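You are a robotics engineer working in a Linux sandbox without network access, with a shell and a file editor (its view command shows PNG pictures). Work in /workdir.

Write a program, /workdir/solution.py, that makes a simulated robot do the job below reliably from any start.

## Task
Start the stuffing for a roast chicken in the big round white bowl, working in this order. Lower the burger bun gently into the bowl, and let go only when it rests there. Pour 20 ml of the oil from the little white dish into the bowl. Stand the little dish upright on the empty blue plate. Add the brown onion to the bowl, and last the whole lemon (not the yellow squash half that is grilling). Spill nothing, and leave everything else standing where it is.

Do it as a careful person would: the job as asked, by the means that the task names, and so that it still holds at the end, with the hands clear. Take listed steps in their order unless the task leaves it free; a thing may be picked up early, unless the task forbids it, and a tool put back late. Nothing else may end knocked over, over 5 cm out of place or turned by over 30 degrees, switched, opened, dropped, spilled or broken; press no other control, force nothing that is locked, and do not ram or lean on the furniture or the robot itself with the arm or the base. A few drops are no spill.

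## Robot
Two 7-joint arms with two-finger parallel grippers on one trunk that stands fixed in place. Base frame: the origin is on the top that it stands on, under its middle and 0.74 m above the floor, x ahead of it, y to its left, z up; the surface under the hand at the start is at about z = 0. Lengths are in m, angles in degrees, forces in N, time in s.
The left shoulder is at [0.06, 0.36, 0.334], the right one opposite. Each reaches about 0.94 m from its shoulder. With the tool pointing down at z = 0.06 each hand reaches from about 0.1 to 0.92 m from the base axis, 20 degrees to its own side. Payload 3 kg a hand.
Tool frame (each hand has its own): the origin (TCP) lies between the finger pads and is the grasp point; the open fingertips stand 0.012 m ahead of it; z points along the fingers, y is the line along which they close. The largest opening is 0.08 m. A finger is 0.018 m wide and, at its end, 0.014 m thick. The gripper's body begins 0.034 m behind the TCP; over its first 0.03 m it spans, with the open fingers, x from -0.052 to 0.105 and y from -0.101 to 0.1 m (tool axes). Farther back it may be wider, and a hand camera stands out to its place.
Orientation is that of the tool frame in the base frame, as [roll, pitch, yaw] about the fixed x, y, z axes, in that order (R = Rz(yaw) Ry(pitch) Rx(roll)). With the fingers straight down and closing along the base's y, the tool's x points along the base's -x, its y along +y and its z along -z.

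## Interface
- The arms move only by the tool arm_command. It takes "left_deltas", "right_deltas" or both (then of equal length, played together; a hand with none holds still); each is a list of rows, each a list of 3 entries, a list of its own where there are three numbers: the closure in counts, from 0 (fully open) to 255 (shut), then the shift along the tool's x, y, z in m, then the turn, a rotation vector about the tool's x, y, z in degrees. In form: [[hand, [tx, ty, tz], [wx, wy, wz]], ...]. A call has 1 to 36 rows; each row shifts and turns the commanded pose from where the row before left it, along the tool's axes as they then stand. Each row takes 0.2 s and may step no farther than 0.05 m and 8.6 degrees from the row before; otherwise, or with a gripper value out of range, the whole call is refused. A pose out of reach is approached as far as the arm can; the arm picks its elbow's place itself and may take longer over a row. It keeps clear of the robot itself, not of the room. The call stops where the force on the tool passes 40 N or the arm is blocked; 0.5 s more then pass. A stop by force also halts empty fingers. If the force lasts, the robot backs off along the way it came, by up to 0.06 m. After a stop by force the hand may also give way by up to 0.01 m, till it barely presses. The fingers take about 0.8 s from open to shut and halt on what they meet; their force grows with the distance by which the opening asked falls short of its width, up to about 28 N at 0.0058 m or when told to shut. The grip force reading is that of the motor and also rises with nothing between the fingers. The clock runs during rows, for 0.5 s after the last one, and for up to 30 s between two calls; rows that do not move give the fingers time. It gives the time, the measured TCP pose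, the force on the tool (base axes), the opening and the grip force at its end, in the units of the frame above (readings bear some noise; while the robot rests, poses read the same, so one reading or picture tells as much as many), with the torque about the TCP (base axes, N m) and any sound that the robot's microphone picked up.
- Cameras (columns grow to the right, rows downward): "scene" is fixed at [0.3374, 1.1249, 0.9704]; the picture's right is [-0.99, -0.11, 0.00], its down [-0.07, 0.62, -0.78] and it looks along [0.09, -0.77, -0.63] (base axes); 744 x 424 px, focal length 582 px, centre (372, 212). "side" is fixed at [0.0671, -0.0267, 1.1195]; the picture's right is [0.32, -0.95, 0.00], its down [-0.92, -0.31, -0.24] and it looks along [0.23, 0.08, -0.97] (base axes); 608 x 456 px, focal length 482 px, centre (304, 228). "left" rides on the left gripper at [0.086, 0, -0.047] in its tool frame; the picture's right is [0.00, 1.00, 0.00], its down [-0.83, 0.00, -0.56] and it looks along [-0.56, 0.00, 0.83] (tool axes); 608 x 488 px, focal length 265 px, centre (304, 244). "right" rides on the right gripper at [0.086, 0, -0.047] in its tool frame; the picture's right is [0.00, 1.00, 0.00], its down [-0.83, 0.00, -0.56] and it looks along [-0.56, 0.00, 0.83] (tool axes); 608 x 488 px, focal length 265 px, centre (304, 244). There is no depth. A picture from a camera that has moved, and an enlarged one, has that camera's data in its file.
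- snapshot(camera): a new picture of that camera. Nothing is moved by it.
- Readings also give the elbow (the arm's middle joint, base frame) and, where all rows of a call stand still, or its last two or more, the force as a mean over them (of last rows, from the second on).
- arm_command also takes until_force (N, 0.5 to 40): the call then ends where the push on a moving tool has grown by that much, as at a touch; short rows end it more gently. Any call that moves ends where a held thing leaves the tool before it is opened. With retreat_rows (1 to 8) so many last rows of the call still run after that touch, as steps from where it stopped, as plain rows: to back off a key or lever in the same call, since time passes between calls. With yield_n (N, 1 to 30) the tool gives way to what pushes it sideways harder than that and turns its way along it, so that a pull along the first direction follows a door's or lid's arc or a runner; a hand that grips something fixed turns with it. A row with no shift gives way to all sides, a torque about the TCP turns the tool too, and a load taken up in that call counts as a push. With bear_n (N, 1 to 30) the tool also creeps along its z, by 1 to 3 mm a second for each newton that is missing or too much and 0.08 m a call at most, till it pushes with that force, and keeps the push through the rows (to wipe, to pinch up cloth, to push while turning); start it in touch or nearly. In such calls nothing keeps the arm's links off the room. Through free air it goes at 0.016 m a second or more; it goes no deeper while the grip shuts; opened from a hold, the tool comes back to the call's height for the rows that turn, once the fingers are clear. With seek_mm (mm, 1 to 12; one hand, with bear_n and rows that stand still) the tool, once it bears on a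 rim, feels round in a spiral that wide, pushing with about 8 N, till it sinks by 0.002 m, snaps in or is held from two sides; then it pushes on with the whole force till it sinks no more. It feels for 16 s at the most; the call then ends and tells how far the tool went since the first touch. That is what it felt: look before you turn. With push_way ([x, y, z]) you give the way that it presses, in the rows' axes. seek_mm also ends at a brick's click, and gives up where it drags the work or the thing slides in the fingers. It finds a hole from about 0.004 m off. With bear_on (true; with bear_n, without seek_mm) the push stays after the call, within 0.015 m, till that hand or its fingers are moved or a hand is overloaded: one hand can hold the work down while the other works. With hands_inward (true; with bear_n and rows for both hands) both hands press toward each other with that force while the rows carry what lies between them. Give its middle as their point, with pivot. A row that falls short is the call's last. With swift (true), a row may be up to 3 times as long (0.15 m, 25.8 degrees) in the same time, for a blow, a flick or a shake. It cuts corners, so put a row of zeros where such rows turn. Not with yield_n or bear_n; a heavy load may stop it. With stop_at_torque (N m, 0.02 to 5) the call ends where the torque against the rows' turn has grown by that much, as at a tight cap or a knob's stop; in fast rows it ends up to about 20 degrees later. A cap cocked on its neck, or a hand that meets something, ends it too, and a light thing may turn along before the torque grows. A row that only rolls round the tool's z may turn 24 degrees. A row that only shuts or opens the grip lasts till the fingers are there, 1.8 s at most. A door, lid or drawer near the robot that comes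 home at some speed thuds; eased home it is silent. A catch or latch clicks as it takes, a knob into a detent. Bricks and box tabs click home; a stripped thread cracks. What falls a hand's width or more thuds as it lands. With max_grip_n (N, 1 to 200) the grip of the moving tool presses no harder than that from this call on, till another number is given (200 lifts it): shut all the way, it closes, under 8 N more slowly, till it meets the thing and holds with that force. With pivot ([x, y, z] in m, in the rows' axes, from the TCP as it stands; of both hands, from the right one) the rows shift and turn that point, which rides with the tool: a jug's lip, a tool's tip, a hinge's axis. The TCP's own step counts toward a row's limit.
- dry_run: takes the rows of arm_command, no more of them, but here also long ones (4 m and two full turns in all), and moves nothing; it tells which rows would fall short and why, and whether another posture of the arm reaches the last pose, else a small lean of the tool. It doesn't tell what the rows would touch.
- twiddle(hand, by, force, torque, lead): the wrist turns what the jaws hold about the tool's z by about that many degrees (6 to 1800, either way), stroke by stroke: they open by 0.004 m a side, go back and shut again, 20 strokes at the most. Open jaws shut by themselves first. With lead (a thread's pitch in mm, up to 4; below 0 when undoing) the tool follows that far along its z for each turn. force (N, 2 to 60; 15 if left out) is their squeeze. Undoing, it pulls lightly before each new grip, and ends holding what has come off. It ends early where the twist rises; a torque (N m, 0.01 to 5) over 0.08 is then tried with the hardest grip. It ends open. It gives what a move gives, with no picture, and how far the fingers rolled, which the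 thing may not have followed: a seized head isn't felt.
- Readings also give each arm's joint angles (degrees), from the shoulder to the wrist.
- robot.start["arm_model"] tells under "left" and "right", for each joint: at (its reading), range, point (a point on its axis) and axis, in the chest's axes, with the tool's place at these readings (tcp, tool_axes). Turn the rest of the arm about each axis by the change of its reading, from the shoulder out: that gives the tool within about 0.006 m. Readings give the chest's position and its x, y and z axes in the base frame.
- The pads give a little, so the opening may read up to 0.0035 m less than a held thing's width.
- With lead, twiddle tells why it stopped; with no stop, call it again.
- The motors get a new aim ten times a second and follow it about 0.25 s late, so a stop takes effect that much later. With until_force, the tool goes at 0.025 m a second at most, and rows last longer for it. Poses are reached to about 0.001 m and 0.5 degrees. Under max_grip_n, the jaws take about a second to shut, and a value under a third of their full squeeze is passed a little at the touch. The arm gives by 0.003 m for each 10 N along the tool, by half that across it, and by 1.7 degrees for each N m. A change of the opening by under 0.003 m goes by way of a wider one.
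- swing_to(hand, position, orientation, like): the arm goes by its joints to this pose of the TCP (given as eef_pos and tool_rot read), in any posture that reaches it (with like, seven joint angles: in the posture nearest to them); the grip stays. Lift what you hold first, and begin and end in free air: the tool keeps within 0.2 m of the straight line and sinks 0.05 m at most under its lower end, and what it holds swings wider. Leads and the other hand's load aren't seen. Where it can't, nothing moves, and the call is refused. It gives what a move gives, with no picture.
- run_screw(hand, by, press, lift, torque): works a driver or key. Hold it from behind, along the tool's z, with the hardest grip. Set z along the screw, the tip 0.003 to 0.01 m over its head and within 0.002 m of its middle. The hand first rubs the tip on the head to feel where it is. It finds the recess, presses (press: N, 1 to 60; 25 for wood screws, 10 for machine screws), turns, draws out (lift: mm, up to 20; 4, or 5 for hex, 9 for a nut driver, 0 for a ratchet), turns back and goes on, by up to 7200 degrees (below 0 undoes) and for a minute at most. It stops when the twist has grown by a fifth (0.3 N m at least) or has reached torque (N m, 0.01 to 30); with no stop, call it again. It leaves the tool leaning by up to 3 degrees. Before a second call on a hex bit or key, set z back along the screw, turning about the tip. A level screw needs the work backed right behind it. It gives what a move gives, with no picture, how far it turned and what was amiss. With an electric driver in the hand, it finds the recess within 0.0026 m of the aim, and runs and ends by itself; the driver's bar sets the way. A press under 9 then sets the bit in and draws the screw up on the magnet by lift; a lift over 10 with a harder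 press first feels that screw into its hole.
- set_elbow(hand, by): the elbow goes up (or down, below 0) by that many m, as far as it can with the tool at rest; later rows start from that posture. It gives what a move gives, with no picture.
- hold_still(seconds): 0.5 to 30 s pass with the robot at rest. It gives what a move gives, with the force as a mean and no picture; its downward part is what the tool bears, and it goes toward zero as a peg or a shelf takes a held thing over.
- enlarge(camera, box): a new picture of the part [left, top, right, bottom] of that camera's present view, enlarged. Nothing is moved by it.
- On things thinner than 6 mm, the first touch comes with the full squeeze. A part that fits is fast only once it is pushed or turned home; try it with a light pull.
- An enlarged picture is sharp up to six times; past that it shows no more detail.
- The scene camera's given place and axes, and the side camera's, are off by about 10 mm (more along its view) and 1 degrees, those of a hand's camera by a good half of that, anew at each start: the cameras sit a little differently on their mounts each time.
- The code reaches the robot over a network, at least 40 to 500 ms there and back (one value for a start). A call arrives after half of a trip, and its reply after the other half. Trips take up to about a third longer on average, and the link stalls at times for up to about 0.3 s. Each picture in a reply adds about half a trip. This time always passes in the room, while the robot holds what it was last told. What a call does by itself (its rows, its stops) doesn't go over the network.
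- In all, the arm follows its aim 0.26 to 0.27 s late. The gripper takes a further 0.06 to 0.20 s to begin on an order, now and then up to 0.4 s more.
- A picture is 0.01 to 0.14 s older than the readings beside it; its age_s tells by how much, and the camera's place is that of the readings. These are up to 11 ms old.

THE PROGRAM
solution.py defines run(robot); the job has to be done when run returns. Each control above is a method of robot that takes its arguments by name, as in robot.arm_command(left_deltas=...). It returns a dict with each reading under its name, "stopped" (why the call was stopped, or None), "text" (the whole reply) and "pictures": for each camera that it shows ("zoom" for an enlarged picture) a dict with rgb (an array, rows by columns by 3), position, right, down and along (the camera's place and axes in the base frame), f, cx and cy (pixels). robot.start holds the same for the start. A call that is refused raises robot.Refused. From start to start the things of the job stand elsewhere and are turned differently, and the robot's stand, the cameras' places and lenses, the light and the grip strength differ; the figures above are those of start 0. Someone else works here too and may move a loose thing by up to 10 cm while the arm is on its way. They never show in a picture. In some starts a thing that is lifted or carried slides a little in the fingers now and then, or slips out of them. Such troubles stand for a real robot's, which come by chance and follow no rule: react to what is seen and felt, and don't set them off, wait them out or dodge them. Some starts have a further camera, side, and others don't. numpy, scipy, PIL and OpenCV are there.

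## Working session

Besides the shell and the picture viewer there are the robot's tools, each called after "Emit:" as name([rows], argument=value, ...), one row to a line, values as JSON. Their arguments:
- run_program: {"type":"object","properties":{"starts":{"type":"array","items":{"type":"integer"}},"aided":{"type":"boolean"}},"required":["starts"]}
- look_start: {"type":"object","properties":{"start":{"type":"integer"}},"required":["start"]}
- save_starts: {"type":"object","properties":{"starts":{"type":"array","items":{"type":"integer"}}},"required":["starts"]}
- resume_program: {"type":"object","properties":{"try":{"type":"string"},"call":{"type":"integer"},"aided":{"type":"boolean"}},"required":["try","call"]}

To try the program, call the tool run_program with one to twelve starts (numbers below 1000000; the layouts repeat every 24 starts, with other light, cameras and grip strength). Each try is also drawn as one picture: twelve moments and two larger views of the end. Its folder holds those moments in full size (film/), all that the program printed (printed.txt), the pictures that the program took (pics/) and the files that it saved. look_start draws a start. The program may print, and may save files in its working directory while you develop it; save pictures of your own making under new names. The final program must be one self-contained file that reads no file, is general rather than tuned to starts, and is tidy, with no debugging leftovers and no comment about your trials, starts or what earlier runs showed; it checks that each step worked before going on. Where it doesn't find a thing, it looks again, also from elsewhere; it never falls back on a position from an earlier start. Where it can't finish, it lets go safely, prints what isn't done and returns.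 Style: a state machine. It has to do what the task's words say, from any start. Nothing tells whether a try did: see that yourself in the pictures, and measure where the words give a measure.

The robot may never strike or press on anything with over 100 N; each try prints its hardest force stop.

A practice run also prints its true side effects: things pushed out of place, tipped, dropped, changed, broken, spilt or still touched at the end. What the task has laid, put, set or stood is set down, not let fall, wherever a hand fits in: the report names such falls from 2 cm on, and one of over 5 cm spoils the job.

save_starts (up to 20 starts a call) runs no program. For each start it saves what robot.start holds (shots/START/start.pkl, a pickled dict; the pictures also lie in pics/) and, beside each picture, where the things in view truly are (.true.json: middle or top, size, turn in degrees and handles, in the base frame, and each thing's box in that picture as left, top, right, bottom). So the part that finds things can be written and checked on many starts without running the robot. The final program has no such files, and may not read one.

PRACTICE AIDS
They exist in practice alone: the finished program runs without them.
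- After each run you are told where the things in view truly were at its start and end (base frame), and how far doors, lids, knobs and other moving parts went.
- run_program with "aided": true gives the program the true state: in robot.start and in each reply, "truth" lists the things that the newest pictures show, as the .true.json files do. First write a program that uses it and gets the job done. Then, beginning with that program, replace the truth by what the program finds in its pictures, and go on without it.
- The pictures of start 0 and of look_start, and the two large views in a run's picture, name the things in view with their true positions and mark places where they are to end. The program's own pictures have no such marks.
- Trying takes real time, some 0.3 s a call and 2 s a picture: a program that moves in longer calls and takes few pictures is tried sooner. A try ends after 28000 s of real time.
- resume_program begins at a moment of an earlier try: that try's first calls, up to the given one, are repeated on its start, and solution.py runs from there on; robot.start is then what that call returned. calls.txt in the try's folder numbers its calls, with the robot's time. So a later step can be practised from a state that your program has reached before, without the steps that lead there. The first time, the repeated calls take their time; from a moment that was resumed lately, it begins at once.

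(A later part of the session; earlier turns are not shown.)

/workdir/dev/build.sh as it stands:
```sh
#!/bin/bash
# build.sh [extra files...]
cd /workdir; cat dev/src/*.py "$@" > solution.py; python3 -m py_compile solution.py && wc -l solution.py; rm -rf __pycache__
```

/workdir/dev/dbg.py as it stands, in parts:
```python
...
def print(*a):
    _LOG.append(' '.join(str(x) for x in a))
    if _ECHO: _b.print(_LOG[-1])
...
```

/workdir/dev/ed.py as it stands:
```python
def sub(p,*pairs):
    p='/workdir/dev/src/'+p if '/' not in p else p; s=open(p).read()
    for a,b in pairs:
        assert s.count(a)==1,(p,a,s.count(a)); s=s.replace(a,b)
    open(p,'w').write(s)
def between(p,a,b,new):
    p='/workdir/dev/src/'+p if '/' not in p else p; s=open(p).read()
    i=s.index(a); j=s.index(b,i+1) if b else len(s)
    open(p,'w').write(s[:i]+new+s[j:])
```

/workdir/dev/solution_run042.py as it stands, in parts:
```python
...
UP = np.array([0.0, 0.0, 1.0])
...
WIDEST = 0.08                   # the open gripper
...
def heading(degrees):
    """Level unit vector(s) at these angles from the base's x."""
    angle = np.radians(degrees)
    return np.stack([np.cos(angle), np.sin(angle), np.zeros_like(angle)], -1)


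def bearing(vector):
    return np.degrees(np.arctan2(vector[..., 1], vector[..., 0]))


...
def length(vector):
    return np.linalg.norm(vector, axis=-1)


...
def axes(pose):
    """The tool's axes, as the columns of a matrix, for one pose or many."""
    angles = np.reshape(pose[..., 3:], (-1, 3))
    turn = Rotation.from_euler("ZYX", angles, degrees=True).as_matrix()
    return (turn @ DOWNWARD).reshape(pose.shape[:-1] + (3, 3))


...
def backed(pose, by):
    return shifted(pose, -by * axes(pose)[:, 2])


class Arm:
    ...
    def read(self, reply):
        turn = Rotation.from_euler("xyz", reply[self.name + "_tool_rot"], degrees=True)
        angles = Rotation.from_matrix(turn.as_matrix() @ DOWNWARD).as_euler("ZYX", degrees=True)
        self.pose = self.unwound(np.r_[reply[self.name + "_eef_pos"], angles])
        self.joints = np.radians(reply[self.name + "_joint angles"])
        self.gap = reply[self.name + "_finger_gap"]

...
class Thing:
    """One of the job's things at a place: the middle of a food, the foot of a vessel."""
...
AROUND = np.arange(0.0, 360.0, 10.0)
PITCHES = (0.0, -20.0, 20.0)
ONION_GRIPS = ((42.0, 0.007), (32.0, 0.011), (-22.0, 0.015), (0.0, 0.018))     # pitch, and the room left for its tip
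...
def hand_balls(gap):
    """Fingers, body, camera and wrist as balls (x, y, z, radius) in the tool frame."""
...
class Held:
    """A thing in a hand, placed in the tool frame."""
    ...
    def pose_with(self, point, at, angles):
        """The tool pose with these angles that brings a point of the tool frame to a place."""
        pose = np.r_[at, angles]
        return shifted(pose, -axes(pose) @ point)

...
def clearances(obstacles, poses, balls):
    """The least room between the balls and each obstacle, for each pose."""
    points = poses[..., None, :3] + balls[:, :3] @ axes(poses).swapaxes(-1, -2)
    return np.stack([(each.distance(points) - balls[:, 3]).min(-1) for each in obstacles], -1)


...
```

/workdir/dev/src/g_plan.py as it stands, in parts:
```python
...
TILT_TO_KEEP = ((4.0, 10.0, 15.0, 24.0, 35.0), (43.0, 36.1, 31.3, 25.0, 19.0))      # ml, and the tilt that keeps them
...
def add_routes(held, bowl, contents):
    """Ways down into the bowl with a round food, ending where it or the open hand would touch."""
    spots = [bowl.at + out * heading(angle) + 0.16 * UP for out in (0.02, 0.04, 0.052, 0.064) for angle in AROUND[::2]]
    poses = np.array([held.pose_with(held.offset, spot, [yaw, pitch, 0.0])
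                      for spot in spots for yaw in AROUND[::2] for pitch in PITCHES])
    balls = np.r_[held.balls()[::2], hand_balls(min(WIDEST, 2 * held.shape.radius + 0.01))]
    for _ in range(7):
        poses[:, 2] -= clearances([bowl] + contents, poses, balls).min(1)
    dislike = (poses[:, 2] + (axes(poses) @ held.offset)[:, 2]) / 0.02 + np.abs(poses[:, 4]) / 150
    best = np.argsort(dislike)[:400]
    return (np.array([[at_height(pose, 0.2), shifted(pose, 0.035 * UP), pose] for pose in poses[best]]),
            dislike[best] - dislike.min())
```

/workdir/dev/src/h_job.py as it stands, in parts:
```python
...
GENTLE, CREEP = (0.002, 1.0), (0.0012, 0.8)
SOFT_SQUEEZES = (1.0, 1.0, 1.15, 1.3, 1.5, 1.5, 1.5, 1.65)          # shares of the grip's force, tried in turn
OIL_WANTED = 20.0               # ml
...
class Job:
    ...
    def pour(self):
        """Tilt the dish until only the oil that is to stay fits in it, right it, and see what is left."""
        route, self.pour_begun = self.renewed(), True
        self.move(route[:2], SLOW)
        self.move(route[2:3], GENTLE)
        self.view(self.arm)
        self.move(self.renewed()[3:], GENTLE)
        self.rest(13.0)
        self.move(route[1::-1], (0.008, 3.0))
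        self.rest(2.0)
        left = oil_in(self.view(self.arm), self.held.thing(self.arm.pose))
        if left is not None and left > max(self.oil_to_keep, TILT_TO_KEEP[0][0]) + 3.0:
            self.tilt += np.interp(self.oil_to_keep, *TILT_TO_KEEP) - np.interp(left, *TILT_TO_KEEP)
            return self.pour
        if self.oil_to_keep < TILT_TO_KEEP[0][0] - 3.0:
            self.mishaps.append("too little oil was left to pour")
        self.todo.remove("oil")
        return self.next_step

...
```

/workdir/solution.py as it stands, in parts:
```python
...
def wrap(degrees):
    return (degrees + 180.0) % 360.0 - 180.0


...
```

```bash
cd /workdir && dev/build.sh >/dev/null; sed -n '/== pick/,$p' runs/045_start500/log.txt | cut -c1-110 | sed -n 14,60p; ls runs/045_start500/pics/*.png | tail -4
```

```text
    #32 56s arm_ r (351,52,143) gap 35.8/1.7 F[0.07, 0.04, -0.04] J(37,31,-4,121,71,89,-64)  
    #33 58s hold r (351,52,143) gap 31.4/1.5 F[-0.05, -0.06, 0.09] J(37,31,-4,121,71,89,-64)  
    #34 59s arm_ r (351,52,143) gap 31.4/1.4 F[-0.02, -0.16, -0.14] J(37,31,-4,121,71,89,-64)  
    #35 61s hold r (351,52,143) gap 31.3/1.5 F[0.08, -0.09, -0.23] J(37,31,-4,121,71,89,-64)  
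    #36 62s arm_ r (351,52,143) gap 31.3/1.4 F[-0.07, -0.21, 0.2] J(37,31,-4,121,71,89,-64)  
    #37 64s hold r (351,52,143) gap 31.3/1.5 F[0.06, -0.18, -0.16] J(37,31,-4,121,71,89,-64)  
    #38 65s arm_ r (351,52,143) gap 31.3/1.4 F[0.25, 0.15, -0.07] J(37,31,-4,121,71,89,-64)  
    #39 67s hold r (351,52,143) gap 31.3/1.2 F[0.08, -0.09, -0.14] J(37,31,-4,121,71,89,-64)  
    #40 68s arm_ r (351,52,144) gap 29.5/1.9 F[0.17, 0.03, -0.13] J(37,31,-4,121,71,89,-64)  
    #41 70s hold r (351,52,143) gap 28.1/2.3 F[-0.14, -0.08, 0.19] J(37,31,-4,121,71,89,-64)  
    #42 71s arm_ r (351,52,143) gap 27.5/1.8 F[-0.13, 0.02, -0.2] J(37,31,-4,121,71,89,-64)  
    #43 73s hold r (351,52,143) gap 26.8/1.9 F[0.2, 0.06, 0.01] J(37,31,-4,121,71,89,-64)  
    #44 74s arm_ r (351,52,143) gap 26.8/2.1 F[-0.04, 0.14, 0.41] J(37,31,-4,121,71,89,-64)  
    #45 76s hold r (351,52,143) gap 26.8/2.1 F[0.13, -0.11, 0.09] J(37,31,-4,121,71,89,-64)  
    #46 78s arm_ r (351,52,144) gap 24.9/2.1 F[0.26, -0.16, -0.01] J(37,31,-4,121,71,89,-64)  
    #47 80s hold r (351,52,143) gap 23.0/2.4 F[-0.01, -0.06, -0.14] J(37,31,-4,121,71,89,-64)  
    #48 84s arm_ r (350,52,223) gap 21.4/2.2 F[-0.5, -0.3, -0.6] J(36,20,-4,124,69,92,-57)  
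      truth bun (320,78,138)->(321,77,209)  inhand(0,-6,41)
== carry #48 t=84 todo=['bun']
   plan right best 0.04 took 0.04 end (573,-272,71) (80,0,30)
    #50 88s arm_ r (566,-269,221) gap 20.7/2.1 F[-0.7, 0.2, -1.6] J(16,41,-16,80,20,120,-82)  
      truth bun (321,77,209)->(534,-263,196)  inhand(0,-6,41)
    #51 90s hold r (566,-269,221) gap 20.7/1.9 F[0.17, 0.03, -0.59] J(16,41,-16,80,20,120,-82)  
   look bowl #52 at(516,-262,0) q0.72 err(-2,0,0) 
    #53 92s arm_ r (572,-273,135) gap 20.7/2.3 F[1.1, 0.8, -0.9] J(18,46,-17,84,20,107,-85)  
      truth bun (534,-263,196)->(542,-267,107)  inhand(-1,-6,41)
    #54 93s hold r (572,-273,135) gap 20.7/1.9 F[0.14, -0.2, -0.79] J(18,46,-17,84,20,107,-85)  
   look bowl #55 at(517,-262,0) q0.62 err(-1,0,0) 
== lay_bun #55 t=93 todo=['bun']
    #56 101s arm_ r (570,-272,93) gap 20.7/2.4 F[0.7, 0.8, -0.9] J(18,46,-17,90,21,97,-86)  
      truth bun (542,-267,107)->(542,-266,63)  inhand(-1,-4,41)
    #57 108s arm_ r (573,-273,72) gap 19.7/2.8 F[0.8, 0.2, 0.1] J(25,36,-20,108,21,69,-87)  
      truth bun (542,-266,63)->(547,-267,44)  inhand(-1,10,37)
    #58 111s hold r (573,-273,72) gap 19.7/2.1 F[0.15, 0.2, 0.45] J(25,36,-20,108,21,69,-87)  
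    #59 113s arm_ r (570,-272,72) gap 27.1/0.6 F[0.1, -1.1, -0.5] J(25,35,-20,109,21,68,-87)  
      TRUTH bun (547,-267,44)->(540,-266,43)  
    #60 114s arm_ r (568,-272,74) gap 33.2/0.0 F[-0.2, 0.1, 0.2] J(26,35,-20,110,21,68,-87)  
      TRUTH bun (540,-266,43)->(537,-266,44)  
    #61 115s arm_ r (564,-272,76) gap 41.5/0.3 F[-0.7, 0.5, 0.0] J(26,34,-20,111,21,68,-87)  
    #62 117s arm_ r (561,-271,78) gap 47.2/0.4 F[-0.4, 0.2, 0.0] J(26,33,-20,111,21,68,-87)  
    #63 122s arm_ r (581,-274,113) gap 47.2/0.0 F[-1.2, -0.1, -1.1] J(25,32,-20,107,19,73,-86)  
      TRUTH bun (537,-266,44)->(545,-267,34)  
    #64 124s arm_ r (644,-285,226) gap 47.2/0.1 F[0.8, 0.1, -0.7] J(22,33,-22,87,17,92,-84)  
== inspect #64 t=124 todo=['bun']
    #65 125s hold r (644,-285,226) gap 47.2/0.0 F[0.02, -0.03, -0.25] J(22,33,-22,87,17,92,-84)  
   look bun #66 at(547,-270,37) q0.94 err(2,-3,3) 
Not done: the oil is not poured; the dish is not on the plate; the onion is not in the bowl; the lemon is not 
runs/045_start500/pics/036_right.png
runs/045_start500/pics/065_right.png
runs/045_start500/pics/068_right.png
runs/045_start500/pics/083_right.png
```

```bash
cd /workdir && cat > dev/t_add.py <<'EOF'
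exec(open('/workdir/dev/lib.py').read())
bowl=Thing('bowl',[.6,-.2,0]); bun=Thing('bun',bowl.at+[-.031,0,.035])
def all_poses(held,contents):
    spots=[bowl.at+out*heading(a)+.16*UP for out in(.02,.04,.052,.064) for a in np.arange(-100,101,10.)]
    poses=np.array([held.pose_with(held.offset,s,[y,p,0.]) for s in spots for y in AROUND[::2] for p in PITCHES])
    res=[]
    for balls in (np.r_[held.balls()[::2],hand_balls(min(WIDEST,2*held.shape.radius+.01))],held.balls()):
        P=poses.copy()
        for _ in range(7): P[:,2]-=clearances([bowl]+contents,P,balls).min(1)
        res.append(P[:,:3]+axes(P)@held.offset-bowl.at)
    return poses,res[0],res[1]
on=Thing('onion',[.3,.3,.026])
for pitch,back in ONION_GRIPS[:2]:
    h=Held(on,backed(np.r_[on.at,0,pitch,0],back)); P,c,r=all_poses(h,[bun])
    for a in range(0,61,10):
        m=np.where(np.abs(np.abs(bearing(c))-a)<1)[0]; k=m[c[m,2].argmin()]
        print('onion pitch',pitch,'angle',a,'out %.0f z %.1f own %.1f'%(length(c[k,:2])*1e3,c[k,2]*1e3,r[k,2]*1e3),P[k,3:])
le=Thing('lemon',[.3,.3,.029],[1,0,0])
for skew in (0,20,40):
  h=Held(le,backed(np.r_[le.at,skew,0,0],.002))
  for a in (0,10,20,30,40):
    o=Thing('onion',bowl.at+.047*heading(float(a))+.043*UP); P,c,r=all_poses(h,[bun,o]); k=c[:,2].argmin(); j=r[:,2].argmin()
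    print('lemon skew',skew,'onion at',a,'-> angle %.0f out %.0f z %.1f own %.1f'%(bearing(c[k]),length(c[k,:2])*1e3,c[k,2]*1e3,r[k,2]*1e3),P[k,3:],' best own %.1f (hand %.1f)'%(r[j,2]*1e3,c[j,2]*1e3))
EOF
python3 dev/t_add.py; grep -h -A14 '== add' runs/035_start1[025]*/log.txt | grep -v 'swin' | cut -c1-150 | grep -E 'add|ruth|RUTH|STOP' | head -50
```

```text
onion pitch 42.0 angle 0 out 52 z 49.4 own 51.5 [200.  20.   0.]
onion pitch 42.0 angle 10 out 52 z 49.1 own 52.7 [160.  20.   0.]
onion pitch 42.0 angle 20 out 52 z 45.9 own 59.9 [320.   0.   0.]
onion pitch 42.0 angle 30 out 52 z 50.5 own 54.9 [180.  20.   0.]
onion pitch 42.0 angle 40 out 52 z 50.5 own 50.8 [160. -20.   0.]
onion pitch 42.0 angle 50 out 52 z 51.5 own 51.5 [140. -20.   0.]
onion pitch 42.0 angle 60 out 64 z 55.5 own 55.5 [300.   0.   0.]
onion pitch 32.0 angle 0 out 52 z 48.8 own 52.1 [160.  20.   0.]
onion pitch 32.0 angle 10 out 52 z 46.5 own 53.9 [200.  20.   0.]
onion pitch 32.0 angle 20 out 52 z 45.7 own 60.8 [320.  20.   0.]
onion pitch 32.0 angle 30 out 52 z 48.3 own 51.5 [180.   0.   0.]
onion pitch 32.0 angle 40 out 52 z 50.3 own 51.2 [160. -20.   0.]
onion pitch 32.0 angle 50 out 52 z 51.6 own 51.6 [140. -20.   0.]
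onion pitch 32.0 angle 60 out 64 z 53.7 own 53.4 [300. -20.   0.]
lemon skew 0 onion at 0 -> angle -80 out 52 z 64.8 own 70.0 [260.  20.   0.]  best own 56.3 (hand 76.0)
lemon skew 0 onion at 10 -> angle -70 out 52 z 63.6 own 67.3 [100. -20.   0.]  best own 55.6 (hand 76.2)
lemon skew 0 onion at 20 -> angle -70 out 52 z 60.5 own 67.3 [100. -20.   0.]  best own 55.4 (hand 76.2)
lemon skew 0 onion at 30 -> angle -60 out 52 z 58.2 own 63.1 [280.  20.   0.]  best own 55.4 (hand 76.2)
lemon skew 0 onion at 40 -> angle -50 out 52 z 57.7 own 56.2 [100. -20.   0.]  best own 55.4 (hand 76.2)
lemon skew 20 onion at 0 -> angle -90 out 64 z 62.5 own 67.5 [80. 20.  0.]  best own 55.2 (hand 75.8)
lemon skew 20 onion at 10 -> angle -80 out 64 z 59.3 own 59.4 [80. 20.  0.]  best own 54.8 (hand 76.8)
lemon skew 20 onion at 20 -> angle -80 out 64 z 59.2 own 59.2 [80. 20.  0.]  best own 54.8 (hand 76.8)
lemon skew 20 onion at 30 -> angle -60 out 52 z 55.9 own 60.8 [280.  20.   0.]  best own 54.8 (hand 76.8)
lemon skew 20 onion at 40 -> angle -60 out 52 z 55.8 own 60.8 [280.  20.   0.]  best own 53.9 (hand 68.3)
lemon skew 40 onion at 0 -> angle -80 out 64 z 59.0 own 60.0 [260.   0.   0.]  best own 55.2 (hand 71.4)
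lemon skew 40 onion at 10 -> angle -80 out 64 z 58.3 own 56.9 [80. 20.  0.]  best own 55.1 (hand 71.4)
lemon skew 40 onion at 20 -> angle -70 out 64 z 57.7 own 57.8 [100.  20.   0.]  best own 55.1 (hand 71.4)
lemon skew 40 onion at 30 -> angle -60 out 52 z 57.1 own 61.1 [100. -20.   0.]  best own 54.9 (hand 76.8)
lemon skew 40 onion at 40 -> angle -60 out 52 z 55.2 own 59.0 [120. -20.   0.]  best own 53.9 (hand 66.7)
== add #113 t=251 todo=['onion']
    #122 272s arm_ r (688,-230,59) gap 72.4/13.9 F[0.2, -0.4, -1.6] J(-4,40,16,105,-18,37,-177) STOP stopped in row 10 (right hand): the force on the 
== add #142 t=315 todo=['lemon']
    #151 334s arm_ r (700,-304,71) gap 54.2/12.3 F[-0.8, 1.3, -0.5] J(16,37,-10,110,-27,29,-88) STOP stopped in row 7 (right hand): the force on the t
== add #118 t=227 todo=['onion']
    #133 254s arm_ r (696,-234,62) gap 71.1/14.4 F[-0.4, 0.6, -1.2] J(31,42,-21,103,22,39,-2) STOP stopped in row 7 (right hand): the force on the too
== add #154 t=294 todo=['lemon']
    #163 309s arm_ l (618,-206,72) gap 54.0/13.6 F[1.3, -0.4, 0.0] J(47,56,-1,78,-2,27,7) STOP stopped in row 11 (left hand): the force on the tool ch
== add #117 t=228 todo=['onion']
    #128 254s arm_ r (662,-216,50) gap 71.4/14.4 F[0.7, -0.4, -0.7] J(30,38,-17,110,19,34,1) STOP stopped in row 14 (right hand): the force on the too
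== add #149 t=294 todo=['lemon']
    #158 310s arm_ l (605,-178,69) gap 54.0/13.1 F[-0.4, -0.9, 0.7] J(46,51,-2,87,17,24,-29) STOP stopped in row 8 (left hand): the force on the tool 
```

```bash
cd /workdir && python3 - <<'EOF'
exec(open('/workdir/dev/ed.py').read())
sub('g_plan.py',
('''    dislike = (poses[:, 2] + (axes(poses) @ held.offset)[:, 2]) / 0.02 + np.abs(poses[:, 4]) / 150
''','''    middles = poses[:, :3] + axes(poses) @ held.offset - bowl.at
    dislike = middles[:, 2] / 0.02 + np.abs(poses[:, 4]) / 150
    if len(contents) == 1:          # keep to one side of the free part, to leave room for the last food
        aside = np.abs(wrap(bearing(middles) - bearing(bowl.at - contents[0].at)))
        dislike += (aside / 32.0 - 1.0) ** 2
'''))
sub('h_job.py',
('''SOFT_SQUEEZES = (1.0, 1.0, 1.15, 1.3, 1.5, 1.5, 1.5, 1.65)          # shares''','''SOFT_SQUEEZES = (1.0, 1.0, 1.15, 1.3, 1.5, 1.5, 1.65, 1.65, 1.8)    # shares'''),
('''TILT_TO_KEEP[0][0]) + 3.0:''','''TILT_TO_KEEP[0][0]) + 4.0:'''),
('''        if self.oil_to_keep < TILT_TO_KEEP[0][0] - 3.0:
            self.mishaps.append("too little oil was left to pour")
''','''        if left is None or not -7.0 < left - self.oil_to_keep <= 4.0:
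            self.mishaps.append(f"the oil that is left does not show that {OIL_WANTED:.0f} ml were poured")
'''))
EOF
dev/build.sh; awk 'length>120{print FILENAME": "FNR": "length": "$0}' solution.py; grep -n '#' solution.py | grep -v -- '# ----' | sed 's/^\([0-9]*\):.*#/\1 #/'; python3 - <<'EOF'
exec(open('/workdir/dev/lib.py').read())
bowl=Thing('bowl',[.6,-.2,0]); bun=Thing('bun',bowl.at+[-.031,0,.035]); on=Thing('onion',[.3,.3,.026])
h=Held(on,backed(np.r_[on.at,0,42,0],.007)); R,d=add_routes(h,bowl,[bun])
c=R[:,-1,:3]+axes(R[:,-1])@h.offset-bowl.at
print(np.c_[bearing(c),length(c[:,:2]),c[:,2],R[:,-1,3:5],d][:400:25]); print(len(set(R[:,-1,3])))
EOF
```

```text
1422 solution.py
20 # the open gripper
21 # a hand at this height is clear of everything on the table
228 # lowest and highest hue, least saturation
229 # least red over blue, as a share of white
230 # radius, height
528 # two runs of corners, from the finger's face
584 # A dish's section, with points as radius + height * 1j: the circles of its lip and belly, and its inner wall.
587 # m, and ml
613 # shifts along and turns about the tool's axes
724 # snug: the widest gap of a good hold
729 # pitch, and the room left for its tip
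730 # the slope of the dish's wall
731 # leaning more, the gripper's body would come lower than the dish's foot
732 # ml, and the tilt that keeps them
733 # m, degrees
910 # keep to one side of the free part, to leave room for the last food
927 # paces: m and degrees a row
929 # shares of the grip's force, tried in turn
930 # ml
931 # a thing that is seen farther than this from its place has been moved
932 # costs: of a route that is better left to the other hand, of one not worth trying
952 # the poses from which a look or a grip has just failed
1052 # so that its thin wall is not met with the full squeeze
1351 # the lower finger stays where it is, off the wall
[[-20.       0.052    0.0459 320.       0.       0.    ]
 [-20.       0.052    0.0505 180.     -20.       0.3619]
 [ 40.       0.052    0.0552 180.      20.       0.5159]
 [-40.       0.064    0.0605 340.       0.       0.6485]
 [-20.       0.052    0.0582 300.      20.       0.7475]
 [-20.       0.04     0.0597 180.     -20.       0.8195]
 [-40.       0.052    0.0653 200.       0.       0.8883]
 [ 40.       0.052    0.0635  40.     -20.       0.9339]
 [-40.       0.052    0.0652 340.     -20.       1.0183]
 [-40.       0.052    0.0688  60.       0.       1.0668]
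 [-40.       0.04     0.0675 140.     -20.       1.1344]
 [-40.       0.064    0.0708 280.       0.       1.1642]
 [ 20.       0.04     0.0694 320.       0.       1.1711]
 [ 20.       0.04     0.0673 160.      20.       1.1997]
 [-20.       0.04     0.0678 220.      20.       1.2257]
 [ 20.       0.064    0.0709 100.       0.       1.2459]]
18
```

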